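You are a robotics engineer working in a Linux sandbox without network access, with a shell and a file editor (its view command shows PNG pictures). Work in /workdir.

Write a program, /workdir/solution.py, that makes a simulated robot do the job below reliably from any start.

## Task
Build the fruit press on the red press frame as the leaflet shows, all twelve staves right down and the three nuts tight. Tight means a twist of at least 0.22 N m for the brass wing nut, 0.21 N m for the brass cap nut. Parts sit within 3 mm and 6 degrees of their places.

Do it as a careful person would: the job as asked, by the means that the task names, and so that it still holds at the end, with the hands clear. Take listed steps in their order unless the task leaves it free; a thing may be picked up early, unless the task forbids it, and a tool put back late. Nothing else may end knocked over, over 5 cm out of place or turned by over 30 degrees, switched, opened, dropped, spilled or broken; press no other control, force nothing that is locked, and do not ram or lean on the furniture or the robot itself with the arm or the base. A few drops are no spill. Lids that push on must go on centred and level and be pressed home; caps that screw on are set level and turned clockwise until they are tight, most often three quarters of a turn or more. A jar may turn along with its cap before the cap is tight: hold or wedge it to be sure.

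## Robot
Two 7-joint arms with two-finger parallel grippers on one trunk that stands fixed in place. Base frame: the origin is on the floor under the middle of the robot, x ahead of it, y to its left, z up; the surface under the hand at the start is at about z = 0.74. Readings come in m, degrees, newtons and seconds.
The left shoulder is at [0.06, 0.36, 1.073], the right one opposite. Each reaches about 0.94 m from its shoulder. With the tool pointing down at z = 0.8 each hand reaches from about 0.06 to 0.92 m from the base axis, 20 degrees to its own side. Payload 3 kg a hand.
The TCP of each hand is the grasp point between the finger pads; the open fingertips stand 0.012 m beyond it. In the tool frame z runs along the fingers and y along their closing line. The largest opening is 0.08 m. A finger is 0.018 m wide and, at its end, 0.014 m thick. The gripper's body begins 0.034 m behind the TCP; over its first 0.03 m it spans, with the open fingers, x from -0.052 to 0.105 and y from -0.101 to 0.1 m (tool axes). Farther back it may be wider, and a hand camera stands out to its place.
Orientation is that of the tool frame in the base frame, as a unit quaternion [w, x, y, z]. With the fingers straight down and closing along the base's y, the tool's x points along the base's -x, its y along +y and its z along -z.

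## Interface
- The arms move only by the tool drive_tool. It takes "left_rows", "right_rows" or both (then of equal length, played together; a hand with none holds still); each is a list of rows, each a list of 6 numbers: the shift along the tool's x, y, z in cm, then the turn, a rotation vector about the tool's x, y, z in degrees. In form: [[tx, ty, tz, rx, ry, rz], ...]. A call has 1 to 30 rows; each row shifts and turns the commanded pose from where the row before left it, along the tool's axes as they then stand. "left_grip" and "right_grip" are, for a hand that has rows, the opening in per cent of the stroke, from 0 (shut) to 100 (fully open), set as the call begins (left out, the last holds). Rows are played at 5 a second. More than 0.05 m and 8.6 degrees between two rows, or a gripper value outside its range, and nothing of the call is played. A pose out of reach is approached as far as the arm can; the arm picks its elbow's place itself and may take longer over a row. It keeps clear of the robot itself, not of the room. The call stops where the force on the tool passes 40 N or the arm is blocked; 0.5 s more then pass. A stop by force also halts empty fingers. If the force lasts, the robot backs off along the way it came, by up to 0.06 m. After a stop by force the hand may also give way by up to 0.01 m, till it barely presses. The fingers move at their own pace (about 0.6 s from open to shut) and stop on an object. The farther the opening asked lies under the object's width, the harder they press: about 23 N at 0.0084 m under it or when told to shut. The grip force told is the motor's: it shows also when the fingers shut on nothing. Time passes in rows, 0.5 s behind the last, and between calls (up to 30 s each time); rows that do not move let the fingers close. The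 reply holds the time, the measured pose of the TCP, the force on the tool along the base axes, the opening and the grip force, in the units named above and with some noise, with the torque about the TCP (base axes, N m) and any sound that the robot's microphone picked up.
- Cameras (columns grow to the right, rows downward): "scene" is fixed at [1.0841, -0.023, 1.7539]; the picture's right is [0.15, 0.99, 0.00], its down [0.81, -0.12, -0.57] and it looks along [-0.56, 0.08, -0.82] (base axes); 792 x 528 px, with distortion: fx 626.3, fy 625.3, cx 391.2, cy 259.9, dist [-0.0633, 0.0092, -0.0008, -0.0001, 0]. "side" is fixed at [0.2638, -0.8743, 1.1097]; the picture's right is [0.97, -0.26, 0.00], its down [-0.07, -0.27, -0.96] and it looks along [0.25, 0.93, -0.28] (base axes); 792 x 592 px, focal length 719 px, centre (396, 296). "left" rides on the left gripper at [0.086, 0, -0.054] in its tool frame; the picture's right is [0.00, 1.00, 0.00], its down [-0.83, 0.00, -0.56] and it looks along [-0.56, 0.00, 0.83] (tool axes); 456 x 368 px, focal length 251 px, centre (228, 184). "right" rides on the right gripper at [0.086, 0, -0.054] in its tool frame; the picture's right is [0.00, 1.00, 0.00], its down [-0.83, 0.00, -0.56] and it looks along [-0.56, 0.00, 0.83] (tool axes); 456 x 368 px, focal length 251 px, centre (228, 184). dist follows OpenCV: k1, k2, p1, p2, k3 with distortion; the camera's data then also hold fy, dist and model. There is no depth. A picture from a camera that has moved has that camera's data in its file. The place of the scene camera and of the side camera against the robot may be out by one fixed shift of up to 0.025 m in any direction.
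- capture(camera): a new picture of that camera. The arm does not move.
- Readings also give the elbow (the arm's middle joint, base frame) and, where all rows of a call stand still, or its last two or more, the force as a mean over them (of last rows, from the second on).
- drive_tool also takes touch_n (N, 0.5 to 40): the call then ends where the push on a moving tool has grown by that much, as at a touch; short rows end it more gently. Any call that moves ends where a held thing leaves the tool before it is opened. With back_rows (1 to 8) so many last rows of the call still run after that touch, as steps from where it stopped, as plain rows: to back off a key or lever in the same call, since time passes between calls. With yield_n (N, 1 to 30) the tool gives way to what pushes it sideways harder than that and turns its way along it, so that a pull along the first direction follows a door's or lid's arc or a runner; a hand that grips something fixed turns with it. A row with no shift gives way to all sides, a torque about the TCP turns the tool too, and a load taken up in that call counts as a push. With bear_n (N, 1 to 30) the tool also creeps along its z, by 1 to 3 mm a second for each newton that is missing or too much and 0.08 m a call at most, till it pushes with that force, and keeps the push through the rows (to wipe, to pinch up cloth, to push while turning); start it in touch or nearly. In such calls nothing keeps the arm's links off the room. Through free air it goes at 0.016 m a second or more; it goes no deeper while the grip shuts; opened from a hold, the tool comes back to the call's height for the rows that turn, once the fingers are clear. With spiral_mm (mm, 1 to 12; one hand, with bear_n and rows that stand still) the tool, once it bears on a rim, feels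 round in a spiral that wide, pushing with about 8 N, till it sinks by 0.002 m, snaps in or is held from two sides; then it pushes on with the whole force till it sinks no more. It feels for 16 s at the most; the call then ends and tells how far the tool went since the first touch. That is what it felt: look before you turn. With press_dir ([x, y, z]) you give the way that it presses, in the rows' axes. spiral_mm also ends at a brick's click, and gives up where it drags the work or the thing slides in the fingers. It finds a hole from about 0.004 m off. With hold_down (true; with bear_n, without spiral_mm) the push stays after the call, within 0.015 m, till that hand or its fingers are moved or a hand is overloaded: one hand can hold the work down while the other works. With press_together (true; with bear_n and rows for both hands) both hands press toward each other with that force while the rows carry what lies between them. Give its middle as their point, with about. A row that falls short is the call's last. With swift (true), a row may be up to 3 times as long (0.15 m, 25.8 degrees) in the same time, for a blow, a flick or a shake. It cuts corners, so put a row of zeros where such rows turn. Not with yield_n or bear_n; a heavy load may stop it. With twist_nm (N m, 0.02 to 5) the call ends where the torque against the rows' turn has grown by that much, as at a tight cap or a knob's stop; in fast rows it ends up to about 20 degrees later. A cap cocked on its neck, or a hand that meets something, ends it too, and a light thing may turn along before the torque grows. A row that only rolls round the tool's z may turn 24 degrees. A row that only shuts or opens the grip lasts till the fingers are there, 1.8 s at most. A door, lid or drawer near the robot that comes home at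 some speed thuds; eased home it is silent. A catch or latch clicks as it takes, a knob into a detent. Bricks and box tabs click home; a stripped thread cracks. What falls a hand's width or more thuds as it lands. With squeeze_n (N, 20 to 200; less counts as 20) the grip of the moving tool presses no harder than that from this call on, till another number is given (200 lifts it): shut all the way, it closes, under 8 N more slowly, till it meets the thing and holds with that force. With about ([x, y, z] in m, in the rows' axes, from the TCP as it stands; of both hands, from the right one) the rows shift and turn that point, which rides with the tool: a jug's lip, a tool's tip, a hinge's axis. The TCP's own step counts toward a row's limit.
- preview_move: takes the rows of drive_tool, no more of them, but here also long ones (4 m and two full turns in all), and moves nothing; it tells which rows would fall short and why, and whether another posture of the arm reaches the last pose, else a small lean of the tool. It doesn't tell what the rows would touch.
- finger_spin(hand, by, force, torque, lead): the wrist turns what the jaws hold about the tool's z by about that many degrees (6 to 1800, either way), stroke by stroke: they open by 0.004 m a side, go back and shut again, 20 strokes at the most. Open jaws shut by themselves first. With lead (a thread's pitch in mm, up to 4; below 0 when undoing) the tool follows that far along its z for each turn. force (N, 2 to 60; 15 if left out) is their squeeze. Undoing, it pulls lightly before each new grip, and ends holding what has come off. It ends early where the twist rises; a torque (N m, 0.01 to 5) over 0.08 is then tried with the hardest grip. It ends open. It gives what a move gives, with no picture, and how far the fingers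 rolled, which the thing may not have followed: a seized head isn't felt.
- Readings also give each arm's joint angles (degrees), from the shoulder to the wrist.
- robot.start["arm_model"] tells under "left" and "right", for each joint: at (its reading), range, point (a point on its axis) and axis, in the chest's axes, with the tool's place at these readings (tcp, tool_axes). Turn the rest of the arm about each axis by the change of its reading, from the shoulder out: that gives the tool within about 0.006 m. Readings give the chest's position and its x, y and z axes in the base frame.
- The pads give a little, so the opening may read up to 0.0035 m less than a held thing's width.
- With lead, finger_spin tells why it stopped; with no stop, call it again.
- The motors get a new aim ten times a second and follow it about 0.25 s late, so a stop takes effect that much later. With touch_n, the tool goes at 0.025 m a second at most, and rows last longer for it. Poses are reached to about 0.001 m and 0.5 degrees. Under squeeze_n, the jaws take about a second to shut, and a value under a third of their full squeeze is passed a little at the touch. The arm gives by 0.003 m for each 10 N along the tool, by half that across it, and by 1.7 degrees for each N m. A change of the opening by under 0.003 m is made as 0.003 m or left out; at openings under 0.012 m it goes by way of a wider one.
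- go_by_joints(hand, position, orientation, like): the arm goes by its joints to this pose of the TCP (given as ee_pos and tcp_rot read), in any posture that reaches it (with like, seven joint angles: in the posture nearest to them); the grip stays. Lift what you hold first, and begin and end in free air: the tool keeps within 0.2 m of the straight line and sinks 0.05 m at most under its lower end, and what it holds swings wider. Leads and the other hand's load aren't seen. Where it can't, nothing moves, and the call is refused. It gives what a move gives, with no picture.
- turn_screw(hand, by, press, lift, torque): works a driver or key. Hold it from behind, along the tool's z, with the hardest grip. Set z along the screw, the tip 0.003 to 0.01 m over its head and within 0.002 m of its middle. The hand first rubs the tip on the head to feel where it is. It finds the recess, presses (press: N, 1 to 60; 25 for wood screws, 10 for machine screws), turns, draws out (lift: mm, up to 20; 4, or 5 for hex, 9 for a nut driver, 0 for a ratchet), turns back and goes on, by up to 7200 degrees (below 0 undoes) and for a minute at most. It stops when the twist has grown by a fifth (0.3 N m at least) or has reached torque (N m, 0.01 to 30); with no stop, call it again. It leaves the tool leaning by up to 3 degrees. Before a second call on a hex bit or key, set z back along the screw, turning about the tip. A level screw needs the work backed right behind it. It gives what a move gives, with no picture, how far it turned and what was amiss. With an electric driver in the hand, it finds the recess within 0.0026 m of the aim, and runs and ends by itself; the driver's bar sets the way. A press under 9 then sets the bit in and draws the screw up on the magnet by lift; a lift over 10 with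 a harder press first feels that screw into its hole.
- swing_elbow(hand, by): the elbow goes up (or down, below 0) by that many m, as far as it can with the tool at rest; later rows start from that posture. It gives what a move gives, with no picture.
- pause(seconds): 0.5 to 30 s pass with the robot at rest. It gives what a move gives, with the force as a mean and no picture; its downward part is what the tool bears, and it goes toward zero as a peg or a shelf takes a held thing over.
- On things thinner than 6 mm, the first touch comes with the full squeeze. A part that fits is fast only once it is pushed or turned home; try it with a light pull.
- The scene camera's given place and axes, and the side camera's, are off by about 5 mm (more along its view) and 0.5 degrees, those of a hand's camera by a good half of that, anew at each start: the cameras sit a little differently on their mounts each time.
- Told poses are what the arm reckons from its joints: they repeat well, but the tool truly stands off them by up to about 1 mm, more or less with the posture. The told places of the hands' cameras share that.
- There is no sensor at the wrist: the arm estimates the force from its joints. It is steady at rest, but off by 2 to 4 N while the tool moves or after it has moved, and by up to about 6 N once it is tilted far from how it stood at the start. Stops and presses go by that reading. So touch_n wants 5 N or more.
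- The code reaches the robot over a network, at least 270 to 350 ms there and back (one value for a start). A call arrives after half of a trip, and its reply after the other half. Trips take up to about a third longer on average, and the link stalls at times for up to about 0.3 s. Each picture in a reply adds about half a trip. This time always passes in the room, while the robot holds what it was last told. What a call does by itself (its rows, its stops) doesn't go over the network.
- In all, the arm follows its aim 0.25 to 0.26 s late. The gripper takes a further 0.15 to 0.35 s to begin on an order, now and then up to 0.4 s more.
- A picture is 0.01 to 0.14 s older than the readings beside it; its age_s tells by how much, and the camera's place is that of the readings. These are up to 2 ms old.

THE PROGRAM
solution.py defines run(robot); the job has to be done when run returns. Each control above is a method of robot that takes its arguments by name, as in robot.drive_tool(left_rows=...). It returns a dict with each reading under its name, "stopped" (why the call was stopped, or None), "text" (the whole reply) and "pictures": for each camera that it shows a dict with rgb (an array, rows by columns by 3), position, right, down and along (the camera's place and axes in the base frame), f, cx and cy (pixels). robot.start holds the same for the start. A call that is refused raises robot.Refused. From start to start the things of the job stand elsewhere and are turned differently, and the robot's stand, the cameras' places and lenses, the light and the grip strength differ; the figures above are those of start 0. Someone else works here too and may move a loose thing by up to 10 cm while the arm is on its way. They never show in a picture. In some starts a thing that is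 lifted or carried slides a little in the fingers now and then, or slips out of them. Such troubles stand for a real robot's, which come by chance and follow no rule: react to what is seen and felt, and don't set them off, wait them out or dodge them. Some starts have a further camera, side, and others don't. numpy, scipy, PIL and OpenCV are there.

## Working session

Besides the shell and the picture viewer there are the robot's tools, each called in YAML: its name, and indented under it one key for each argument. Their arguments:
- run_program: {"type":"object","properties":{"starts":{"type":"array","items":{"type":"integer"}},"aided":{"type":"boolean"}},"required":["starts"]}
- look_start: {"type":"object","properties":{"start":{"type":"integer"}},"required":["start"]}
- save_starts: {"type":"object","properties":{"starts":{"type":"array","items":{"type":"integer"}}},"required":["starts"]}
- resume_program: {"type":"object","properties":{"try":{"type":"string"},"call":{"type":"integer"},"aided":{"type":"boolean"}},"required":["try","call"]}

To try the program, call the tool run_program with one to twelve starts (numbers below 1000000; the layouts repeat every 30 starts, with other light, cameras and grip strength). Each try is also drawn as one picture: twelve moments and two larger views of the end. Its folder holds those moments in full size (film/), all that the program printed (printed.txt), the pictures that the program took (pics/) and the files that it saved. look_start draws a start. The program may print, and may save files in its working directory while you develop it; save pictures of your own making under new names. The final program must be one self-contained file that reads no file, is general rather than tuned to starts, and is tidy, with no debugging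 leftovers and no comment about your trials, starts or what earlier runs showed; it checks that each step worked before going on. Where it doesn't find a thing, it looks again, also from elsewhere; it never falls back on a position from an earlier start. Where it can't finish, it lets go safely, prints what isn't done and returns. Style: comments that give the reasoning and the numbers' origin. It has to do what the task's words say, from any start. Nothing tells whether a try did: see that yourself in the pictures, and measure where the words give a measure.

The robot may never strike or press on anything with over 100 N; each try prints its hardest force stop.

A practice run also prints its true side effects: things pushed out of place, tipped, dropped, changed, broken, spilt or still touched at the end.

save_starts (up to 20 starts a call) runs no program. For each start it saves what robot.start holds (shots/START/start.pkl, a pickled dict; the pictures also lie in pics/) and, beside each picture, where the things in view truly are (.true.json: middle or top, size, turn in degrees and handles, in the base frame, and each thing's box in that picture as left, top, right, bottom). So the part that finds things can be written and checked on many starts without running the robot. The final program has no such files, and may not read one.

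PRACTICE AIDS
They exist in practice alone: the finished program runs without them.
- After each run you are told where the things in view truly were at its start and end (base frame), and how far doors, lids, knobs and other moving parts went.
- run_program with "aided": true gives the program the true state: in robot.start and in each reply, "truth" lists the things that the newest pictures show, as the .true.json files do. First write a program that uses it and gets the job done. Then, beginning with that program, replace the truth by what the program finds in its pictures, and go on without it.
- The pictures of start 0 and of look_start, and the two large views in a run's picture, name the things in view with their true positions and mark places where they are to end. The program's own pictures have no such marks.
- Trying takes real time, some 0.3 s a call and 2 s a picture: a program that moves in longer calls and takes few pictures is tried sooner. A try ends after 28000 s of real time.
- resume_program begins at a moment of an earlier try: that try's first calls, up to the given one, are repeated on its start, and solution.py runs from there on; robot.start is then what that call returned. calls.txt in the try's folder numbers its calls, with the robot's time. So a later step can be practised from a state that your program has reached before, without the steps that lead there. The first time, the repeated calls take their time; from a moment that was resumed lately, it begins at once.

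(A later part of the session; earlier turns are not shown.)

```bash
cd /workdir; cat src/g_hands.py
```

```text
# --------------------------------------------------------------------------
# Taking a part up, setting it down and fitting it in.
# --------------------------------------------------------------------------

DEAR = 1.0      # a grip of this price comes within 3 mm of something, or near a joint's end
SWIVELS = (0, 25, -25, 50, -50)


@dataclasses.dataclass
class Plan:
    arm: Arm
    grip: Grip
    goal: np.ndarray
    first: float        # the price of taking the part
    total: float        # and of putting it at its goal as well


class Hands(Bench):
    def __init__(self, robot):
        super().__init__(robot)
        self.trying = []        # the tool's pose in the grip that is being tried
        self.missed = []        # and in those that ended in trouble

    # ---- planning

    def price(self, arm, pose, gap, things, back=Z, out=None, swivel=0.0):
        """What a pose of the hand costs, come to along back and from high above, and left by
        the shift out: 0 if it is easy, 1 or so near a joint's end or an obstacle, or infinite."""
        skin = apply(pose, np.vstack([arm.skin, finger_skin(round(gap, 3))]))
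        # A few of the hand's points rule most poses out at little cost.
        if pose[2, 2] > -0.45 or skin[:, 2].min() < self.table - MM or any(
                clearance(skin[::every], 0.0, things, MM) < 0.5 * MM for every in (11, 1)):
            return np.inf
        start = arm.natural(pose, swivel)
        if start is None:
            return np.inf
        across = ramp(arm.sign * (self.frame.pose[1, 3] - pose[1, 3]), 0.05, 0.35)
        tried = sum(norm(place_of(pose) - place_of(other)) < 0.02 and norm(rotvec_of(inv(pose) @ other)) < 20
                    for other in self.missed)
        price = 0.6 * (across + tried) + (0.2 * abs(start[6] - arm.limits[6].mean()) + 0.4 * abs(start[4])) / 180
        # Each way is traced up to the height at which a stave passes over the posts.
        room, slack = 0.008, arm.slack(start)
        highs = np.arange(0.04, max(0.05, self.table + 0.33 - pose[2, 3]), 0.04)
        for way in [HOVER * back] + ([] if out is None else [out]):
            joints = start
            for move in [way * share for share in np.linspace(0, 1, int(norm(way) / 0.015) + 2)] + [way + high * Z for high in highs]:
                station = shift(*move) @ pose
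                joints = arm.solve(station, joints, 8)
                slack = min(slack, arm.slack(joints) + 4)
                if slack < 6:
                    return np.inf
                room = clearance(*arm.balls(station, joints, gap, False), [*things, arm.berth], room)
                if room < 0.5 * MM:
                    return np.inf
        return float(price + ramp(slack, 25, 6) + 2 * ramp(room, 0.008, 0.0) ** 2)

    def passes(self, thing, things, *ways, give=MM):
        """Whether a thing can be shifted by these ways in turn without running into the others."""
        skin = thing.skin
        least = min(clearance(skin, 0.0, things, 2 * MM), 2 * MM) - give
        for way in ways:
            if clearance(np.vstack(np.linspace(skin, skin + way, int(norm(way) / 0.005) + 2)), 0.0, things, 2 * MM) < least:
                return False
            skin = skin + way
        return True

    def ways_out(self, thing, things):
        """The shortest few shifts that free a part, if it can't be lifted straight up."""
        if thing.kind == "stave" and tilt_of(thing.pose) < 40:      # it stands, or leans in a slot
            return [0.04 * thing.pose[:3, 2]] * (tilt_of(thing.pose) > 3)
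        if self.passes(thing, things, 0.2 * Z):
            return []
        ways = (way for far in (10, 20, 40, 70, 100) for rise in (3, far) for way in ring(far, rise) * MM)
        return list(itertools.islice((way for way in ways if self.passes(thing, things, way, 0.2 * Z)), 3))

    def reaches(self, thing, grips, things):
        """Yields (price, arm, grip) for the grips that an arm can get to, the cheap ones
        first. Dear grips are only worked out when the cheaper ones are used up."""
        waiting = []
        for grip in sorted(grips, key=lambda grip: grip.price):
            while waiting and waiting[0][0] < grip.price + 0.3:
                yield waiting.pop(0)
            tool = thing.pose @ grip.pose
            for arm in self.arms:
                price = grip.price + self.price(arm, tool, grip.opening, things, grip.back(tool), grip.out, grip.swivel)
                if price < np.inf:
                    waiting.append((price + 0.15 * (arm is not self.active), arm, grip))
            waiting.sort(key=lambda pick: pick[0])
        yield from waiting

    def picks(self, thing, grips, things):
        """The same for taking a thing up. Failing a way out it is just pulled, and may work itself free."""
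        if ways := self.ways_out(thing, things):
            grips = ([dataclasses.replace(grip, out=way) for grip in grips for way in ways]
                     + [dataclasses.replace(grip, price=grip.price + 2 * DEAR) for grip in grips])
        return self.reaches(thing, [dataclasses.replace(grip, swivel=swivel, price=grip.price + bool(swivel) * (0.6 + abs(swivel) / 150))
                                    for grip in grips for swivel in SWIVELS], things)

    def effort(self, thing, things):
        """The price of taking a thing from among these things, in whatever way."""
        return next(self.picks(thing, all_grips(thing), things), [np.inf])[0]

    def plan(self, thing, grips, goals_for):
        """A cheap choice of arm, grip and goal, or None. goals_for(grip) gives poses with their prices."""
        things, known, best = self.others(thing), {}, None
        for first, arm, grip in self.picks(thing, grips, things):
            if (best and (first > best.total or len(known) > 120)) or len(known) > 1500:
                break
            for goal, extra in goals_for(grip):
                tool = goal @ grip.pose
                key = arm.side, grip.slant, tuple(np.round(tool, 3).ravel())
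                if key not in known:
                    known[key] = self.price(arm, tool, grip.width + 0.01, things, grip.back(tool), HOVER * Z if grip.slant else None)
                if first + known[key] + extra < (best.total if best else np.inf):
                    best = Plan(arm, grip, goal, first, first + known[key] + extra)
        return best

    def free_spots(self, thing):
        """Bare places beyond the racks, two on each side, from which an arm can take
        the thing to its seat. The table's edge is 0.25 m before the frame."""
        able = [arm for arm in self.arms if arm.stretch(place_of(thing.seat)) < REACH]
        radius, spots = thing.radius, []
        for side in (1, -1):
            rated = []
            for x, y in itertools.product(np.arange(-0.17, 0.14, 0.05), (0.33, 0.38, 0.43, 0.48, 0.53)):
                place = apply(self.frame.pose, (x, side * y, 0))
                room = clearance(np.array([place + 0.005 * Z]), 0.0, self.others(thing), radius + 0.09)
                # An arm is most at ease 0.45 m from its shoulder.
                strain = min((abs(arm.stretch(place) - 0.45) for arm in able), default=1.0)
                if (room > radius + 0.01 and x - radius > -0.22 and strain < REACH - 0.47
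                        and (norm(place - thing.middle) > 0.06 or not thing.upright)):
                    rated.append((0.3 * strain - room + 0.1 * y + 0.5 * max(0.0, -0.1 - x), place))
            spots += [place for _, place in sorted(rated, key=lambda item: item[0])[:2]]
        return spots

    def plan_setting_out(self, thing):
        """A plan that puts a part on a bare place, where it is easily taken again,
        and swings it toward upright on the way."""
        spots, others = self.free_spots(thing), self.others(thing)
        now = 0.8 * (not thing.upright) + (tilt_of(thing.pose) > 115)
        grips = []
        for grip in all_grips(thing):
            # A rough grip makes an unsure swing, and mere moves, one after another, lead nowhere.
            left = landing(thing.kind, inv(grip.pose))[0]
            doubt = 0.3 * grip.rough if left < now else 0.7 * thing.moves
            grips.append(dataclasses.replace(grip, price=grip.price + left + doubt))

        @functools.cache
        def next_swing(k, heading):
            """A part put on its side is taken again by a hand that leans over its top."""
            if thing.kind == "wing nut":
                tool = flat(*spots[k], heading + 90) @ WING_NUT_LYING @ RAISING_GRIPS[1].pose
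            else:
                tool = hand_pose(spots[k] + 0.04 * Z, heading, -48)
            return min(2.0, *(self.price(arm, tool, 0.054, others) for arm in self.arms))

        def goals_for(grip):
            left, pose = landing(thing.kind, inv(grip.pose))
            for k, yaw in itertools.product(range(len(spots)), range(0, 360, 45)):
                goal = flat(*spots[k], yaw) @ pose
                heading = 15 * round(np.degrees(np.arctan2(goal[1, 2], goal[0, 2])) / 15)
                yield goal, (left >= 0.8 and next_swing(k, heading)) + 0.3 * norm(spots[k] - thing.middle)

        return self.plan(thing, grips, goals_for)

    def plan_dragging(self, thing):
        """A plan that slides a part along under the shut fingers' tips, to where it has more room."""
        things, ways = self.others(thing), []

        def room(way):
            over = thing.middle + way + np.outer((0.0, 0.04, 0.08, 0.14, 0.2), Z)
            return np.mean([clearance(point[None], 0.0, things, 0.13) for point in over])

        for along in ring(0.02, 0, 24):
            free = itertools.takewhile(lambda way: (thing.middle + way)[0] > self.frame.pose[0, 3] - 0.19
                                       and self.passes(thing, things, way, give=4 * MM), np.outer(range(1, 8), along))
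            gains = [(room(way) - room(0 * way) - 0.07 * norm(way), way) for way in free]
            ways += [(gain, way) for gain, way in gains if 0.004 < gain >= max(gains, key=lambda item: item[0])[0]
                     or 0.004 < gain and abs(norm(way) - 0.04) < MM]
        stances = (grip for *_, grip in self.reaches(thing, fingertips_on(thing), things))
        grips = [dataclasses.replace(grip, price=grip.price + 3 - 40 * gain, out=way)
                 for grip in itertools.islice(stances, 16) for gain, way in ways]
        for price, arm, grip in self.reaches(thing, grips, things):
            return Plan(arm, grip, shift(*grip.out) @ thing.pose, price, price)
        return None

    # ---- taking

    def take(self, thing):
        """Gets a part into a hand, held so that it can go to its seat; gives the plan. A part
        that lies badly is first set out, and one that can't be gripped is first dragged."""
        part = PARTS[thing.kind]
        goals = [(thing.seat @ turn(Z * yaw), 0.0) for yaw in range(0, 360, part.period)]
        for _ in range(12):
            plan = self.plan(thing, part.grips, lambda grip: goals)
            if plan and plan.first < (DEAR if thing.kind in SMALL or not thing.upright else 3 * DEAR):
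                detour = None
            else:
                detour = self.plan_setting_out(thing)
            if plan and not (detour and detour.first + 0.3 < plan.first):
                if self.pick(thing, plan):
                    return plan
            elif not (detour and detour.first < 3.5 * DEAR) and (slide := self.plan_dragging(thing)):
                self.drag(thing, slide)
            elif detour:
                self.set_out(thing, detour)
            else:
                raise Stuck(f"no hand can take the {thing.kind} to its seat")
        raise Trouble(f"the {thing.kind} could not be got ready")

    def approach(self, thing, plan):
        """Looks from close by, then brings the fingers to the thing; False if it is not
        where the plan had it, so that a new plan is needed."""
        arm, grip = plan.arm, plan.grip
        planned = thing.pose @ grip.pose
        self.trying = [planned]
        say('pick' if grip.opening else 'drag', thing.kind, arm.side, f'{plan.first:.2f}/{plan.total:.2f} rough {grip.rough} slant {grip.slant} lean {180 - tilt_of(planned):.0f} yaw {yaw_of(planned @ FINGERS_DOWN):.0f} -> {yaw_of(plan.goal @ grip.pose @ FINGERS_DOWN):.0f} tilt {tilt_of(thing.pose):.0f} -> {tilt_of(plan.goal):.0f}', f'swivel {grip.swivel}' * bool(grip.swivel), '' if grip.out is None else grip.out / MM)  #DEV
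        self.travel(arm, shift(*grip.back(planned) * HOVER) @ planned, grip.opening, grip.swivel)
        view = arm.look()
        if view.share(thing, self.others(thing)) > 0.3 and not self.spot(thing, [view], 0.15):
            self.search(thing)
            return False
        tool = thing.pose @ grip.pose
        moved, back = inv(planned) @ tool, grip.back(tool)
        if (norm(place_of(moved)) > 0.006 or norm(rotvec_of(moved)) > 8
                or self.price(arm, tool, grip.opening, self.others(thing), back, grip.out, grip.swivel) > plan.first + DEAR):
            return False
        arm.follow(between(arm.pose, shift(*back * 0.03) @ tool, 0.01, 4.0), rest=1)
        arm.follow(between(arm.pose, tool, 0.005), touch_n=TOUCH)
        if norm(place_of(inv(arm.pose) @ tool)) > 0.002:
            say('missed', place_of(inv(arm.pose) @ tool) / MM, arm.force, arm.stopped)  #DEV
            arm.slide(back * HOVER, 0.012)
            raise Trouble(f"the fingers met something on their way to the {thing.kind}")
        return True

    def pick(self, thing, plan):
        """Grips a thing and lifts it; False if a new plan is needed."""
        if not self.approach(thing, plan):
            return False
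        arm, grip = plan.arm, plan.grip
        miss, back = place_of(inv(arm.pose) @ thing.pose @ grip.pose), grip.back(arm.pose)
        arm.set_grip(0.0)
        say('grasp', miss / MM, 'gap', arm.gap, f'of {grip.width:.4f}', arm.force, arm.reply[arm.side + '_grasp_force'])  #DEV
        if not grip.fits(arm.gap):
            arm.set_grip(grip.opening)
            arm.slide(back * HOVER, 0.012)
            raise Trouble(f"the {thing.kind} could not be gripped")
        # The shutting fingers have centred the part between them.
        arm.load, arm.hold, arm.held_gap = thing, shift(miss[0], 0, miss[2]) @ inv(grip.pose), arm.gap
        thing.home = thing.pose
        if grip.out is not None:
            arm.slide(grip.out, 0.006, rest=1)
        else:
            arm.slide(back * (HOVER if grip.slant else 0.03), 0.012, rest=0)
        return True

    def drag(self, thing, plan):
        """The pads have more friction on a part than the table has, if not by much: it may lag."""
        if not self.approach(thing, plan):
            return
        arm = plan.arm
        bearing = {"bear_n": 10, "press_dir": (-arm.pose[2, :3]).tolist()}
        arm.drive([STILL] * 5, **bearing)
        arm.slide(plan.grip.out, 0.005, rest=1, **bearing)
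        say('dragged', (place_of(arm.pose) - place_of(plan.goal @ plan.grip.pose)) / MM, arm.force, arm.stopped)  #DEV
        arm.slide(HOVER * Z, 0.012)
        self.missed += self.trying
        thing.pose = plan.goal
        if not self.spot(thing, [arm.look()], 0.1):
            self.search(thing)

    def check_hold(self, arm, view):
        """Measures how the load sits in the fingers, and tells how far that has
        changed. It can slide along the pads and turn between them, but hardly
        move in other ways."""
        thing, camera, fingers = arm.load, inv(arm.mount), view.blockers([])

        def fitted(hold):
            fit = Fit([(view, thing.shape, lambda x: camera @ nudge(x) @ hold, fingers)],
                      (2.0, 0.7, 1.0, 1.5, 3.0, 2.0), (4, 3, 2, 1.5))
            return fit.match, nudge(fit.x) @ hold

        match, hold = fitted(arm.hold)
        first = match  #DEV
        offsets, tried = lattice(0.012, 0, 0.015, step=0.7 * MM), []
        for pitch in sorted({*range(-30, 31, 3), *range(-9, 10)}):
            turned = turn(Y * pitch) @ hold
            total, count = view.scan(thing.shape, camera @ turned, offsets @ camera[:3, :3].T, fingers)
            tried.append((total.max() / (count + 10), shift(*offsets[total.argmax()]) @ turned))
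        slid = max((fitted(start) for _, start in sorted(tried, key=lambda item: -item[0])[:4]), key=lambda item: item[0])
        if slid[0] > match + 0.05:
            match, hold = slid
        change = hold @ inv(arm.hold)
        say('hold', thing.kind, mmdeg(change), f'match {first:.2f} {match:.2f} gap {arm.gap}')  #DEV
        arm.hold, thing.pose = hold, arm.pose @ hold
        return norm(place_of(change)) + norm(rotvec_of(change)) * MM

    # ---- putting down

    def release(self, arm, clearance_each_side=0.006, back=Z):
        arm.load = None
        arm.set_grip(min(STROKE, arm.gap + 2 * clearance_each_side))
        arm.slide(HOVER * back, 0.015)

    def set_down(self, arm, goal, back=Z):
        """Lets the load go at a pose on the table or in a rack."""
        thing, tool = arm.load, goal @ inv(arm.hold)
        swivel = min(SWIVELS, key=lambda swivel: abs(swivel) / 20 + self.price(arm, tool, arm.gap, self.others(thing), swivel=swivel))
        self.travel(arm, lifted(tool, HOVER), swivel=swivel)
        arm.follow(between(arm.pose, lifted(tool, 0.02), 0.01) + between(lifted(tool, 0.02), lifted(tool, 0.5 * MM), 0.004), touch_n=TOUCH)
        say('set down', mmdeg(inv(tool) @ arm.pose)[:3], arm.force, arm.stopped)  #DEV
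        if arm.pose[2, 3] - tool[2, 3] > 0.012:
            raise Trouble(f"something is in the way of the {thing.kind}")
        self.release(arm, 0.009, back)

    def set_out(self, thing, plan):
        """Takes a part to its bare place. There a look shows how it sits in the fingers by now."""
        if not self.pick(thing, plan):
            return
        arm, grip = plan.arm, plan.grip
        spot = plan.goal @ inv(landing(thing.kind, inv(grip.pose))[1])
        self.travel(arm, lifted(plan.goal @ grip.pose, HOVER))
        self.check_hold(arm, arm.look())
        left, pose = landing(thing.kind, arm.hold)
        say('landing', round(left, 2), f'tilt {tilt_of(pose):.0f} lean {180 - tilt_of(pose @ inv(arm.hold)):.0f}')  #DEV
        self.set_down(arm, spot @ pose, grip.back(spot @ pose @ inv(arm.hold)))
        thing.moves += 1
        self.adopt(thing, thing)
        if left < 0.8:
            thing.pose = flat(*thing.pose[:2, 3], self.table, yaw_of(thing.pose))
        if not self.spot(thing, [arm.look()], 0.08):
            self.search(thing)

    # ---- fitting in

    def aim(self, view, thing):
        """Where the thing's seat is in the picture that also shows the thing: the
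        errors of camera and arm are then the same for both, and drop out."""
        guide = {"cage": self.frame, "head": self.frame, "stave": self.all_of("cage")[0]}.get(thing.kind)
        hiding = self.others(guide)
        if guide is None:
            guide = Thing("stud", lifted(thing.seat, PARTS[thing.kind].entry * MM))
            hiding = [other for other in hiding if other.kind not in ("frame", "head")]
        fit = Fit([(view, guide.shape, lambda x: inv(view.camera) @ at_mm(*x) @ guide.pose, view.blockers(hiding))],
                  (1.5, 1.5, 0.4))
        say('aim', fit.x, fit.doubt, round(fit.match, 2), fit.count)  #DEV
        return at_mm(*fit.x[:2]) if fit.match > 0.4 and fit.count > 15 else np.eye(4)

    def lower(self, arm, goal):
        """Lowers the load till it bears on something; tells how far over goal that is.
        A stop comes 0.25 s late, so it goes slowly where it may meet something, and it
        aims 10 mm too deep, since the arm gives before it feels the touch."""
        height, entry, rows = (arm.load.pose[2, 3] - goal[2, 3]) / MM, PARTS[arm.load.kind].entry, []
        while height > -10:
            step = 5.0 if 8 < height < entry - 4 else 1.8
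            rows.append([*(arm.pose[2, :3] * -step / 10), 0, 0, 0])
            height -= step
        arm.drive(rows + [STILL], touch_n=TOUCH)
        say('lowered', mmdeg(inv(goal) @ arm.load.pose), arm.force, arm.stopped)  #DEV
        return arm.load.pose[2, 3] - goal[2, 3]

    def fit_in(self, arm, goal, proud=0.0):
        """Brings the load over goal and lowers it till it stands proud of that by
        no more than given. Gives the goal as the arm has found it."""
        thing = arm.load
        entry = PARTS[thing.kind].entry * MM
        # From 25 mm over the entry the camera sees in under the load. A stave waits
        # 15 mm further out, where its foot shows against the tray, not against wood.
        aside = 0.015 * unit((place_of(goal) - place_of(self.frame.pose))[:2]) if thing.kind == "stave" else (0, 0)
        for tries in range(5):
            self.travel(arm, shift(*aside, entry + 0.025) @ goal @ inv(arm.hold))
            view = arm.look()
            if self.check_hold(arm, view) > 0.008:
                continue
            found = self.aim(view, thing) @ goal
            tool = found @ inv(arm.hold)
            arm.follow(between(arm.pose, lifted(tool, entry + 0.02), 0.008, 2.0)
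                       + between(lifted(tool, entry + 0.02), lifted(tool, entry + 0.005), 0.008))
            short = self.lower(arm, lifted(found, proud))
            if short > 0.0025 and tries:
                arm.drive([STILL] * 3, bear_n=8, spiral_mm=3)
                say('spiral', mmdeg(inv(found) @ thing.pose), arm.stopped)  #DEV
                short = self.lower(arm, lifted(found, proud))
            # It may seem too deep if it has been pushed up between the fingers.
            if -0.008 < short < 0.0025:
                return found
            arm.slide((found[2, 3] + entry + 0.025 - thing.pose[2, 3]) * Z, 0.008)
        raise Trouble(f"the {thing.kind} does not go into its place")

    def let_go(self):
        """After trouble: a loose load goes back where it came from, or failing that
        straight down, and the hand rises clear."""
        arm = self.active
        if arm is None:
            return
        if arm.load and arm.load.state == "loose":
            thing = arm.load
            try:
                self.set_down(arm, thing.home)
                thing.pose = thing.home
            except Trouble:
                if arm.load:
                    arm.slide((self.table - thing.skin[:, 2].min()) * Z, 0.005, touch_n=TOUCH)
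                    thing.state = "lost"
        self.release(arm)
```

```bash
cd /workdir; cat src/h_press.py
```

```text
# --------------------------------------------------------------------------
# The leaflet's steps.
# --------------------------------------------------------------------------

# All three threads have a lead of 1.25 mm, and a nut takes hold 7.7 mm over its seat.
LEAD, NUT_RISE = 1.25 * MM / 360, 7.7 * MM
SEATING = NUT_RISE / LEAD       # degrees from there to the seat
TIGHT = {"wing nut": 0.22, "cap nut": 0.21}
TWIST_NOISE = 0.085             # N m: the arm's estimate scatters by this from move to move
# A weak grip slips round the smooth cap nut at about the mark. Under that twist the nut
# creeps on, 0.4 degrees a second for each N m, and holds 0.025 N m more for each degree:
# so it gains a hundredth in each step, as a step lasts a good second.
CREEP = 0.01


class Press(Hands):
    def build(self):
        if not self.attempt(self.survey):
            return
        self.give_seats()
        for later, kinds in ((("cage", "stave"), ("cage", "stave")),
                             (("head",), ("head", "collar", "wing nut", "handle", "cap nut"))):
            self.attempt(self.clear_away, later)
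            for kind in kinds:
                # A part that can't be got at now may be once its like are out of the way.
                waiting = self.all_of(kind)
                for _ in range(2):
                    waiting = [thing for thing in waiting
                               if not self.attempt(self.screw_on if kind in TIGHT else self.put_in, thing)]
                if waiting:
                    return

    def attempt(self, step, *arguments):
        """Does a step, and tells whether it got done. After trouble it lets
        go, looks round and begins the step anew, unless it is stuck again."""
        patience = 8
        while patience > 0:
            try:
                step(*arguments)
                save(self)  #DEV
                return True
            except Trouble as trouble:
                print(f"Trouble: {trouble}.")
                say('TROUBLE', str(trouble)[:200])  #DEV
                save(self)  #DEV
                patience -= 4 if isinstance(trouble, Stuck) else 1
            self.missed += self.trying
            self.trying = []
            with contextlib.suppress(Trouble):
                self.let_go()
            with contextlib.suppress(Trouble):
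                if self.frame:
                    self.review()
            save(self)  #DEV
        return False

    def give_seats(self):
        """Like parts share out their seats so that the ways are short, and within one arm's reach."""
        def way(start, end):
            stretch = min(max(arm.stretch(start), arm.stretch(end)) for arm in self.arms)
            return norm(end - start) ** 2 + 100 * max(0.0, stretch - REACH + 0.05) ** 2

        for kind, part in PARTS.items():
            things, seats = self.all_of(kind), [self.frame.pose @ seat for seat in part.seats]
            ways = [[way(thing.middle, place_of(seat)) for seat in seats] for thing in things]
            for k, seat in zip(*optimize.linear_sum_assignment(ways)):
                things[k].seat = seats[seat]

    def clear_away(self, kinds):
        """Sets out the small parts that will be hard to get at once these kinds are built in."""
        for thing in [thing for kind in SMALL for thing in self.all_of(kind, "loose")]:
            for _ in range(4):
                later = self.effort(thing, [Thing(other.kind, other.seat) if other.kind in kinds else other
                                            for other in self.others(thing)])
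                plan = later > DEAR and self.effort(thing, self.others(thing)) < later - 0.2 and self.plan_setting_out(thing)
                say('clear?', thing.kind, f'later {later:.2f}', plan and round(plan.first, 2))  #DEV
                if not plan:
                    break
                self.set_out(thing, plan)

    def inspect(self, arm, thing, poses, state):
        """Looks whether a thing that was let go is at one of the poses, within the
        3 mm that the job allows; if not, it counts as lost."""
        view, others = arm.look(), self.others(thing)
        seen = match_edges(thing.kind, [view], others, poses, 0.004, 2)
        off = norm(place_of(seen.pose) - place_of(poses[0]))
        say('inspect', thing.kind, mmdeg(inv(poses[0]) @ seen.pose), f'e{seen.edges:.2f} c{seen.colour:.2f}')  #DEV
        if not seen.convincing or off > 0.003:
            thing.state = "lost"
            raise Trouble(f"the {thing.kind} is not in its place")
        thing.pose, thing.state = flat(*place_of(poses[0]), yaw_of(seen.pose)), state

    def fell_in(self, thing):
        """Whether a part turns out to be in a free seat of its kind; if so, it keeps that one."""
        for other in self.all_of(thing.kind, "loose"):
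            off = inv(other.seat) @ thing.pose
            if norm(place_of(off)) < 0.003 and tilt_of(off) < 5 and abs(wrap(yaw_of(off), PARTS[thing.kind].period)) < 8:
                thing.seat, other.seat, thing.state = other.seat, thing.seat, "built in"
                return True
        return False

    def put_in(self, thing):
        if thing.state == "lost":
            self.search(thing)
        if self.fell_in(thing):
            return
        plan = self.take(thing)
        self.fit_in(plan.arm, plan.goal)
        self.release(plan.arm)
        self.inspect(plan.arm, thing, [plan.goal], "built in")

    # ---- the nuts

    def screw_on(self, nut):
        if nut.state == "lost":
            self.search(nut)
        if nut.arm and norm(place_of(nut.pose) - place_of(self.nut_pose(nut, 0))) < 0.005:
            nut.state = "started"
        if nut.state == "loose":
            self.start_nut(nut)
        self.tighten(nut)

    def start_nut(self, nut):
        """Sets a nut on its stud and turns it under light pressure till it holds."""
        plan = self.take(nut)
        arm, goal = plan.arm, plan.goal
        for _ in range(3):
            # The wrist winds back beforehand, so that the first stroke is a long one.
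            self.travel(arm, lifted(goal @ inv(arm.hold), PARTS[nut.kind].entry * MM + 0.025))
            goal = goal @ turn(Z * -arm.roll(10 - arm.roll_room(-1)))
            seat = self.fit_in(arm, goal, NUT_RISE)
            turned = arm.roll(min(235.0, arm.roll_room()), 8.5, bear_n=5)
            # A light pull: a nut that has taken hold keeps the hand from rising.
            low = arm.pose[2, 3]
            arm.slide(0.007 * Z, 0.001, touch_n=7)
            risen = arm.pose[2, 3] - low
            say('started', nut.kind, f'turned {turned:.0f} z {(low - seat[2, 3] + arm.hold[2, 3] * -1) / MM:.2f} risen {risen / MM:.2f}', arm.force, arm.stopped)  #DEV
            if arm.stopped and risen < 0.004:
                nut.state, nut.seat, nut.arm, nut.turned, nut.twists = "started", seat, arm, turned, []
                self.release(arm, 0.02)
                return
        raise Trouble(f"the {nut.kind} does not take its thread")

    def nut_pose(self, nut, yaw):
        return flat(*place_of(nut.seat), yaw) @ shift(z=max(0.0, NUT_RISE - nut.turned * LEAD))

    def grip_nut(self, arm, nut):
        """Shuts the fingers on a nut, with the TCP put back on the stud's axis first."""
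        grip = PARTS[nut.kind].grips[0]
        nut.pose = self.nut_pose(nut, yaw_of(arm.pose @ FINGERS_DOWN))
        arm.follow(between(arm.pose, nut.pose @ grip.pose, 0.005), touch_n=TOUCH if arm.pose[2, 3] > nut.pose[2, 3] + 0.03 else None)
        arm.set_grip(0.0)
        if not grip.fits(arm.gap):
            raise Trouble(f"the {nut.kind} could not be gripped on its stud")

    def tighten(self, nut):
        """Runs a nut down in long strokes, then in short steps till the twist is
        surely over what is asked."""
        arm, grip = nut.arm, PARTS[nut.kind].grips[0]
        period, wide = (180, 0.056) if nut.kind == "wing nut" else (36, 0.04)
        self.travel(arm, lifted(self.nut_pose(nut, yaw_of(arm.pose @ FINGERS_DOWN)) @ grip.pose, HOVER), wide)
        yaws = yaw_of(arm.pose @ FINGERS_DOWN) + np.arange(-period / 2, period / 2, 9)
        self.inspect(arm, nut, [self.nut_pose(nut, yaw) for yaw in yaws], "started")
        arm.roll(-wrap(yaw_of(nut.pose) - yaw_of(arm.pose @ FINGERS_DOWN), period))
        self.grip_nut(arm, nut)
        while not self.is_tight(nut):
            if len(nut.twists) > 400:
                raise Trouble(f"the {nut.kind} does not get tight")
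            if arm.roll_room() < 10:
                arm.set_grip(wide)
                arm.roll(-(arm.roll_room(-1) // period) * period, 24.0)
                self.grip_nut(arm, nut)
            far = SEATING - 220 - nut.turned
            early = bool(nut.twists) and nut.twists[-1][1] > 0.45
            if far < 10 or early:
                nut.turned += arm.roll(6.0, rest=0)
            else:
                nut.turned += arm.roll(min(far, arm.roll_room()), twist_nm=0.6)
            nut.twists.append((nut.turned, arm.torque[2]))
            say(f'turn {nut.turned:.0f} T {arm.torque[2]:.2f} F', arm.force, arm.gap, arm.stopped)  #DEV
            if abs(nut.turned - SEATING + 220) < 5: save(self)  #DEV
        self.release(arm, 0.012)
        yaws = yaw_of(arm.pose @ FINGERS_DOWN) + np.arange(-period / 2, period / 2, 9)
        self.inspect(arm, nut, [self.nut_pose(nut, yaw) for yaw in yaws], "built in")

    def is_tight(self, nut):
        """Whether the last readings of the twist, less those of the nut running free
        and less three times their scatter, make 1.4 times the mark."""
        free = [twist for turned, twist in nut.twists[:-1] if turned < SEATING - 80]
        if len(free) < 3:
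            return False
        counts = np.arange(1, len(nut.twists) + 1)
        means = np.cumsum([twist for _, twist in nut.twists[::-1]]) / counts - np.mean(free)
        sure = means - 3 * TWIST_NOISE * np.sqrt(1 / counts + 1 / len(free))
        return bool((sure * (1 + CREEP * counts) > 1.4 * TIGHT[nut.kind]).any())


def run(robot):
    press = Press(robot)
    press = begin(robot, Press)  #DEV
    press.build()
    for arm in press.arms:
        with contextlib.suppress(Trouble):
            press.park(arm)
    left = [thing.kind for thing in press.things if thing.state not in ("fixed", "built in")]
    if left or len(press.all_of("cap nut", "built in")) < 1:
        print("Not done:", ", ".join(left) or "the whole press")
    else:
        print("The press is built.")
```

```bash
cd /workdir; ls runs | tail -40; grep -h "spot collar" runs/0{26,29,32}*/say.txt | awk '{ $1=""; print }' | head -150
```

```text
025_start52
025_start57
026_start100
026_start31
026_start32
026_start38
026_start39
026_start43
026_start45
026_start52
026_start57
026_start64
027_start64
028_start64
029_start30
029_start33
029_start35
029_start36
029_start37
029_start41
029_start42
029_start44
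029_start46
029_start47
029_start48
029_start49
030_start35
031_start44
032_start50
032_start51
032_start53
032_start54
032_start55
032_start56
032_start58
032_start59
032_start73
032_start74
032_start77
032_start79
 564s] spot collar ['0.68/0.59', '0.68/0.59', '0.31/0.34'] [ 0. 0.8 -0.1 -0. -0. 4. ]
 597s] spot collar ['0.76/0.67'] [ 0.7 -0.1 0.1 0. 0. 0. ]
 174s] spot collar ['0.77/0.75'] [ 0.3 -0.6 0.1 0. 0. -4. ]
 174s] spot collar ['0.85/0.60'] [-0.4 -0. 0.2 -0. 0. -4. ]
 240s] spot collar ['0.83/0.77'] [-0.1 0.5 0.1 0. 0. -0. ]
 240s] spot collar ['0.86/0.63'] [-0. 0. -0.6 -0. 0. 8. ]
 278s] spot collar ['0.74/0.77'] [-0.4 -0.6 -0. 0. -0. -0. ]
 278s] spot collar ['0.76/0.59'] [ 0.4 0.4 -0.1 0. -0. 8. ]
 510s] spot collar ['0.79/0.77'] [ 0. 0.3 -0.2 0. 0. 0. ]
 510s] spot collar ['0.82/0.68'] [-0.2 0.5 -0.2 0. 0. 8. ]
 607s] spot collar ['0.76/0.74'] [ 0.6 0.1 0. 0. -0. -8. ]
 607s] spot collar ['0.71/0.65'] [ 0.5 0.1 -0.1 0. 0. -8. ]
 722s] spot collar ['0.74/0.75'] [-0.1 -0.4 0.1 0. -0. -4. ]
 722s] spot collar ['0.70/0.65'] [-0.2 -0.3 -0. 0. 0. -0. ]
 829s] spot collar ['0.83/0.78'] [-0.1 0.4 -0.2 0. 0. 8. ]
 829s] spot collar ['0.82/0.68'] [0.2 0. 0.3 0. 0. 4. ]
 955s] spot collar ['0.80/0.75'] [ 0.4 -0. -0.1 0. -0. -4. ]
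 955s] spot collar ['0.81/0.68'] [-0. -0.1 -0.3 0. 0. 8. ]
 1083s] spot collar ['0.81/0.75'] [ 0.2 -0.3 0.1 0. -0. -8. ]
 1083s] spot collar ['0.81/0.68'] [ 0. -0.5 0. 0. 0. 4. ]
 1190s] spot collar ['0.80/0.72'] [-0.2 0.5 -0.2 0. 0. 8. ]
 1190s] spot collar ['0.74/0.67'] [-0.1 0.5 -0.3 0. 0. -4. ]
 1442s] spot collar ['0.76/0.66'] [-0.2 0. 0.3 0. -0. 3.9]
 1473s] spot collar ['0.73/0.68'] [-0.1 -0.2 0.5 0. -0. -4.2]
 548s] spot collar ['0.77/0.01'] [-0.1 0.3 0.2 0. -0. 8. ]
 599s] spot collar ['0.79/0.02'] [-0.1 -0.3 0.1 -0. -0. -8. ]
 648s] spot collar ['0.79/0.01'] [-0.3 -0.3 0.2 0. -0. 0.4]
 698s] spot collar ['0.80/0.01'] [-0.1 -0.2 0.2 0. -0. 4. ]
 751s] spot collar ['0.72/0.63'] [-0.7 -0.7 0.1 0. -0. 0. ]
 775s] spot collar ['0.70/0.68'] [ 1. -0.3 0.2 0. -0. -0. ]
 821s] spot collar ['0.77/0.03'] [-0.3 -0.4 0.1 0. -0. 0.2]
 871s] spot collar ['0.79/0.34', '0.79/0.34', '0.26/0.26'] [-0.3 0. 0.2 0. -0. -0. ]
 895s] spot collar ['0.77/0.49', '0.76/0.49'] [ 0.5 -0.8 0.2 0. 0. -8. ]
 899s] spot collar ['0.79/0.67'] [-0.3 -0.3 0.3 0. -0. 8. ]
 930s] spot collar ['0.75/0.68'] [ 0. 0.4 0.1 0. -0. -8. ]
 555s] spot collar ['0.73/0.67'] [-0.5 -0.1 0. -0. 0. -4. ]
 590s] spot collar ['0.80/0.81'] [-0.1 -0.5 0.1 0. -0. 5.3]
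 617s] spot collar ['0.72/0.06'] [-0.7 0.2 -0. -0. 0. 8. ]
 660s] spot collar ['0.74/0.67'] [ 0.2 0.1 0.2 0. 0. -8. ]
 534s] spot collar ['0.75/0.68'] [ 0.2 -0.4 0. 0. 0. -8. ]
 580s] spot collar ['0.89/0.73'] [ 0.4 -0.5 0.8 0. 0. 8. ]
 580s] spot collar ['0.86/0.69'] [-0. 0.1 -0.1 0. -0. -0. ]
 620s] spot collar ['0.78/0.50', '0.78/0.50', '0.33/0.24'] [-0.1 -0.2 0. -0. 0. 8. ]
 645s] spot collar ['0.73/0.69'] [ 1.5 -0.5 0.2 -0. -0. 4. ]
 687s] spot collar ['0.75/0.68'] [-0.4 0.2 0. 0. -0. -0. ]
 720s] spot collar ['0.71/0.67'] [ 0.1 0.1 0. -0. 0. -8. ]
 167s] spot collar ['0.87/0.74'] [0.2 0.1 0.4 0. 0. 4. ]
 167s] spot collar ['0.73/0.70'] [ 0.6 0.3 0.2 0. -0. -4. ]
 252s] spot collar ['0.78/0.74'] [ 0.1 -0.9 -0.3 -0. 0. 8. ]
 252s] spot collar ['0.77/0.68'] [-0.4 -0.2 -0.2 0. -0. 8. ]
 413s] spot collar ['0.89/0.73'] [-0. 0.4 0.2 -0. 0. -4. ]
 413s] spot collar ['0.74/0.68'] [-0.2 -0.4 0.2 0. -0. 8. ]
 546s] spot collar ['0.89/0.74'] [-0.2 0.2 0. -0. 0. -4. ]
 546s] spot collar ['0.81/0.68'] [-0.1 0.4 0.1 0. -0. 8. ]
 627s] spot collar ['0.90/0.74'] [ 0.2 0.3 -0.3 0. 0. 8. ]
 627s] spot collar ['0.76/0.67'] [ 0.1 -0.1 0.3 0. -0. -4. ]
 846s] spot collar ['0.81/0.71'] [ 0. -0.2 -0. 0. 0. 4. ]
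 846s] spot collar ['0.67/0.64'] [-0.2 -0.3 0.1 0. -0. -4. ]
 968s] spot collar ['0.80/0.72'] [-0.1 0.2 -0.1 0. 0. -0. ]
 968s] spot collar ['0.59/0.71'] [ 1.9 0.2 -0. 0. 0. 8. ]
 1044s] spot collar ['0.79/0.72'] [-0.3 0.4 -0.3 0. 0. -4. ]
 1044s] spot collar ['0.70/0.67'] [-1.6 0.2 -0.7 0. -0. 8. ]
 1084s] spot collar ['0.76/0.70'] [ 0.3 0.1 -0.3 0. 0. 8. ]
 1084s] spot collar ['0.68/0.67'] [ 0.9 -0.2 -0.3 -0. -0. -4. ]
 1279s] spot collar ['0.81/0.72'] [ 0.5 -0.2 0.5 -0. 0. 4. ]
 1279s] spot collar ['0.68/0.62'] [-1.1 0.6 0.2 0. 0. 8. ]
 1348s] spot collar ['0.75/0.69'] [-1.1 -0.1 1.1 0. 0. -4. ]
 1348s] spot collar ['0.64/0.68'] [0.9 0.3 0.3 0. 0. 8. ]
 1388s] spot collar ['0.76/0.72'] [ 0.4 0.1 -0.3 -0. 0. 4. ]
 1388s] spot collar ['0.67/0.62'] [-2. -0.3 0. 0. -0. -4. ]
 1439s] spot collar ['0.67/0.68'] [-0.3 -0.2 0.3 0. 0. -8. ]
 1439s] spot collar ['0.66/0.69'] [ 2.3 0.2 0.5 -0. -0. -8. ]
 1509s] spot collar ['0.91/0.74'] [ 1.2 -0.1 -0.8 0. 0. -0. ]
 1509s] spot collar ['0.80/0.68'] [-0.7 -0.8 0.1 -0. -0. -4. ]
 1664s] spot collar ['0.88/0.72'] [-0.2 -0.2 -0.1 -0. 0. 0. ]
 1664s] spot collar ['0.64/0.69'] [-0.2 0.5 -0.9 0. -0. -4. ]
 1703s] spot collar ['0.72/0.69'] [ 0.1 0.4 0.3 -0. -0. 4. ]
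 1703s] spot collar ['0.67/0.70'] [ 0.6 -0.5 -0.1 -0. -0. -8. ]
 72s] spot collar ['0.77/0.81'] [-0.1 -0. 0.5 -0. -0. 4. ]
 103s] spot collar ['0.75/0.00'] [ 3.3 -2. 0.1 0. 0. 4. ]
 627s] spot collar ['0.69/0.72'] [-0.1 -0.2 -0.1 -0. -0. 8. ]
 627s] spot collar ['0.68/0.41'] [-0.7 -0.8 -1.4 0. -0. -8. ]
 695s] spot collar ['0.83/0.74'] [ 0. -0. 0. 0. 0. -0.]
 695s] spot collar ['0.77/0.47'] [-0.1 0.4 -0.4 0. -0. 0. ]
 735s] spot collar ['0.76/0.74'] [-0. 0.2 -0.1 0. -0. 4. ]
 735s] spot collar ['0.74/0.42'] [-0.1 0.5 -0.6 0. -0. -8. ]
 880s] spot collar ['0.72/0.67'] [-0.3 -0.3 0.3 0. -0. -0. ]
 916s] spot collar ['0.55/0.69', '0.69/0.69', '0.69/0.69'] [ 0.8 -0.6 2.5 -0.1 -0. -168.2]
 939s] spot collar ['0.73/0.69'] [ 0.4 -0.2 0.4 -0. 0. -4. ]
 942s] spot collar ['0.66/0.67'] [ 0.6 0. 0.4 -0. 0. 8. ]
 557s] spot collar ['0.82/0.75'] [ 0.1 -1.4 -0.1 -0. -0. -0. ]
 607s] spot collar ['0.09/0.00'] [-3.4 9.7 -0. -0. -0. -0. ]
 607s] spot collar ['0.66/0.76'] [ 0.3 0.7 -0.3 0. 0. -4. ]
 642s] spot collar ['0.81/0.69'] [-0.2 0.1 -0.2 0. -0. 4. ]
 687s] spot collar ['0.78/0.72'] [ 1. 2.1 -0.6 -0. -0. -0. ]
 687s] spot collar ['0.77/0.75'] [-0.3 -0.4 0.4 -0. -0. -8. ]
 694s] spot collar ['0.82/0.69'] [-0.5 -2. 0.1 0. -0. 8. ]
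 730s] spot collar ['0.77/0.41'] [-0.7 -0.6 -0.2 -0. 0. 0. ]
 576s] spot collar ['0.70/0.28', '0.71/0.28'] [-0.9 0. 0.6 -0. -0. -0.5]
 601s] spot collar ['0.78/0.69'] [-0.3 -0.4 0.4 -0. -0. -0. ]
 604s] spot collar ['0.74/0.68'] [ 0. -0.1 0.3 -0. -0. -4. ]
 636s] spot collar ['0.77/0.82'] [-0.4 -0.5 0.5 -0. -0. 8. ]
 664s] spot collar ['0.73/0.01'] [-2.4 1. 0.2 0. 0. -4. ]
 704s] spot collar ['0.75/0.68'] [ 0.1 0. 0.5 0. 0. -0. ]
 297s] spot collar ['0.78/0.77'] [ 0. -0. 0.1 0. 0. 4. ]
 297s] spot collar ['0.66/0.71'] [ 0.1 0.4 -0.3 0. -0. -0. ]
 374s] spot collar ['0.82/0.77'] [-0. 0.6 0.2 0. -0. -4. ]
 374s] spot collar ['0.65/0.70'] [ 0.3 -0.3 0. 0. -0. 0. ]
 415s] spot collar ['0.82/0.77'] [ 0.1 -0.3 0.1 0. -0. 8. ]
 415s] spot collar ['0.66/0.69'] [ 0.3 0.4 -0.1 0. -0. -0. ]
 701s] spot collar ['0.82/0.78'] [-0. -0.1 0.2 0. 0. 8. ]
 701s] spot collar ['0.65/0.71'] [ 0. 0.4 -0. 0. -0. -8. ]
 741s] spot collar ['0.82/0.78'] [-0.1 -0.1 -0.1 0. 0. 8. ]
 741s] spot collar ['0.76/0.69'] [ 0.1 -0.3 -0.3 0. -0. 8. ]
 622s] spot collar ['0.74/0.67'] [-0.4 0.9 -0.3 0. 0. 0. ]
 664s] spot collar ['0.77/0.38', '0.78/0.37', '0.12/0.30'] [0.6 0.4 0.3 0. 0. 8. ]
 691s] spot collar ['0.78/0.70'] [ 2.2 -1.4 0.4 0. 0. 4. ]
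 694s] spot collar ['0.77/0.68'] [ 0.3 -0.4 0.4 0. 0. -0. ]
 189s] spot collar ['0.88/0.76'] [ 0.1 0.1 -0.8 0. 0. 8. ]
 189s] spot collar ['0.85/0.71'] [-0.1 0.2 -0. -0. 0. 8. ]
 730s] spot collar ['0.76/0.68'] [ 0.7 -0.4 0.6 0. -0.1 -8.1]
 765s] spot collar ['0.76/0.67'] [-0.7 0.3 0.4 -0. -0. 8. ]
 626s] spot collar ['0.74/0.66'] [ 0.1 -0.1 0.3 -0. -0. -0. ]
 667s] spot collar ['0.68/0.68'] [ 0.6 -0.6 0.3 0. -0. -0. ]
 627s] spot collar ['0.78/0.60'] [ 0.5 -0.4 -0.1 -0. -0. -4. ]
 672s] spot collar ['0.80/0.58'] [ 0.9 -1.1 0.4 -0. -0. -0. ]
 700s] spot collar ['0.75/0.42', '0.74/0.42', '0.22/0.32'] [-0.1 0.2 0.3 -0. -0. -4. ]
 703s] spot collar ['0.71/0.69'] [-0.7 -0.1 0.4 -0. -0. -8. ]
 593s] spot collar ['0.70/0.67'] [-0.1 -0.8 0.5 -0. -0. 0. ]
 628s] spot collar ['0.81/0.72'] [ 0. -1. 0.4 0. -0. -0. ]
 653s] spot collar ['0.71/0.67'] [ 1.2 -0.5 0.5 0. -0. -4. ]
 657s] spot collar ['0.70/0.68'] [-0.2 0.1 0.5 0. -0. 0. ]
 553s] spot collar ['0.72/0.75'] [-0.2 -0.2 0.4 0. 0. -4. ]
 553s] spot collar ['0.71/0.68'] [-0.1 -0.3 0.1 0. -0. -8. ]
 726s] spot collar ['0.77/0.77'] [-0.2 -0.1 0.1 -0. 0. -8. ]
 726s] spot collar ['0.77/0.73'] [-0.2 -0.2 0. -0. 0. -4. ]
 904s] spot collar ['0.75/0.57'] [ 0.2 -0.3 0.1 0. -0. 8. ]
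 934s] spot collar ['0.74/0.68'] [ 0.5 -0.4 0.5 0. -0. -0. ]
 768s] spot collar ['0.80/0.67'] [ 0.1 -0. 0.3 0. 0. -8. ]
 803s] spot collar ['0.78/0.00', '0.12/0.29'] [ 0. 0.2 0. -0. 0. -4. ]
 830s] spot collar ['0.76/0.69'] [-1.5 1. 0.4 0. 0. -8. ]
 834s] spot collar ['0.79/0.67'] [ 0.5 0.1 0.4 0. 0. -4. ]
 630s] spot collar ['0.70/0.00', '0.10/0.29'] [ 0.5 -1. -0.3 0. 0. -4. ]
 700s] spot collar ['0.71/0.00', '0.13/0.31'] [ 0.1 -0.8 -0.2 0.4 0. 11.3]
 771s] spot collar ['0.74/0.00', '0.14/0.32'] [ 0.2 -0.3 -0.3 0. 0. -4. ]
 796s] spot collar ['0.78/0.70'] [-0.8 5.5 0.3 -0. -0. -4. ]
 816s] spot collar ['0.69/0.66'] [ 0. -0.3 0.5 0. -0. 4. ]
 898s] spot collar ['0.76/0.66'] [-0.6 0.3 -0.3 -0. -0. 8. ]
 949s] spot collar ['0.76/0.67'] [ 0.5 -0.3 -0.2 -0. -0. -4. ]
 1000s] spot collar ['0.67/0.66'] [ 0.4 -0. -0. -0. -0. 4. ]
```

```bash
cd /workdir; cat dev/harness.py; cat dev/tr.sh
```

```text
# ---------------- dev harness ----------------
import pickle, os, time as _time
np.set_printoptions(precision=2, suppress=True, linewidth=200)
RESUME=None
class Proxy:
    def __init__(s, robot, start, n=0): s.r=robot; s.start=start; s.Refused=robot.Refused; s.n=n; s.t=0; s.shop=None; s.log=open('log.txt','w')
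    def __getattr__(s, name):
        f=getattr(s.r,name)
        def g(**k):
            s.n+=1; r=f(**k); s.t=r.get('time',s.t)
            kk={a:(len(b) if a.endswith('rows') else b) for a,b in k.items()}
            side='left' if 'left_rows' in k or 'left' in(k.get('hand'),k.get('camera')) else 'right'
            print(s.n,s.t,name,kk,r.get(side+'_ee_pos'),'gap',r.get(side+'_finger_gap'),'F',r.get(side+'_force'),'T',r.get(side+'_ft_torque'),'q',r.get(side+'_joint angles'),r.get('stopped'),'|',[l for l in r['text'].split('\n') if not l.startswith(('left','right','chest','time','stopped','taken'))],file=s.log,flush=True)
            if name=='capture' and s.shop:
                a=s.shop.arms[side=='right']
                pickle.dump(dict(side=side,tool=a.pose,gap=a.gap,mount=a.mount,hold=a.hold,load=s.shop.things.index(a.load) if a.load else None,things=[(t.kind,t.pose,t.state) for t in s.shop.things],pic=r['pictures'][side]),open(f'view{s.n:04d}.pkl','wb'))
            return r
        return g
SAY=open('say.txt','w')
def say(*a): print(f'[{PX.n} {PX.t:.0f}s]',*[x[x.find(':')+2:][17:50] if isinstance(x,str) and x.startswith('stopped') else ' '.join(str(np.round(x,1)).split()) if isinstance(x,np.ndarray) else x for x in a],flush=True,file=SAY)
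def mmdeg(T): return np.r_[place_of(T)/MM,rotvec_of(T)]
def save(shop):
    idx=lambda t: None if t is None else shop.things.index(t)
    pickle.dump(dict(start={k:v for k,v in PX.start.items() if k!='pictures'},things=[{k:v and v.side if k=='arm' else v for k,v in t.__dict__.items() if k!='shape'} for t in shop.things],frame=idx(shop.frame),table=shop.table,active=shop.active and shop.active.side,
        arms=[(a.mount,a.hold,idx(a.load),{k:v for k,v in a.reply.items() if k!='pictures'}) for a in shop.arms]),open(f'state{PX.n:04d}.pkl','wb'))
def begin(robot, cls, resume=None):
    global PX
    resume=resume or (RESUME if robot.start['time']>1 else None)
    if resume:
        class cls(cls):
            def attempt(s,f,*a):
                if f.__name__=='survey' or (a and getattr(a[0],'state','')=='built in') or (f.__name__=='clear_away' and not s.all_of(a[0][-1],'loose')): return True
                return super().attempt(f,*a)
            def give_seats(s): pass
    if not resume:
        PX=Proxy(robot,robot.start); shop=PX.shop=cls(PX); return shop
    d=pickle.load(open(f'/workdir/runs/{resume[0]}/state{resume[1]:04d}.pkl','rb'))
    PX=Proxy(robot,d['start'],resume[1]); shop=PX.shop=cls(PX); shop.things=[]
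    for t in d['things']:
        o=Thing(t['kind'],t['pose']); t.pop('rating',0); o.__dict__.update(t); shop.things.append(o); o.arm=shop.arms[t['arm']=='right'] if t.get('arm') else None
    shop.frame=shop.things[d['frame']]; shop.table=d['table']; shop.active=shop.arms[d['active']=='right']
    for a,(m,h,l,r) in zip(shop.arms,d['arms']):
        a.mount,a.hold,a.load=m,h,None if l is None else shop.things[l]; a.read(r)
    return shop
def steps(s,*fs):
    import traceback
    try:
        for f in fs: f();save(s);say('done',f.__name__)
    except Exception:
        say(traceback.format_exc());save(s);print('FAILED',traceback.format_exc().splitlines()[-1])
# tr.sh RUN [before]: the lines that lead up to each trouble
for d in /workdir/runs/$1*; do echo "== $(basename $d)"; grep -vE "\] (turn|survey|clear)" $d/say.txt | awk '/\] spot/ && q {next} {q=/TROUBLE/ || (q && /\] (spot|set down)/); print}' | grep -B${2:-3} --no-group-separator TROUBLE | cut -c1-150 | sed 's/rough False //;s/slant False //'; done
```

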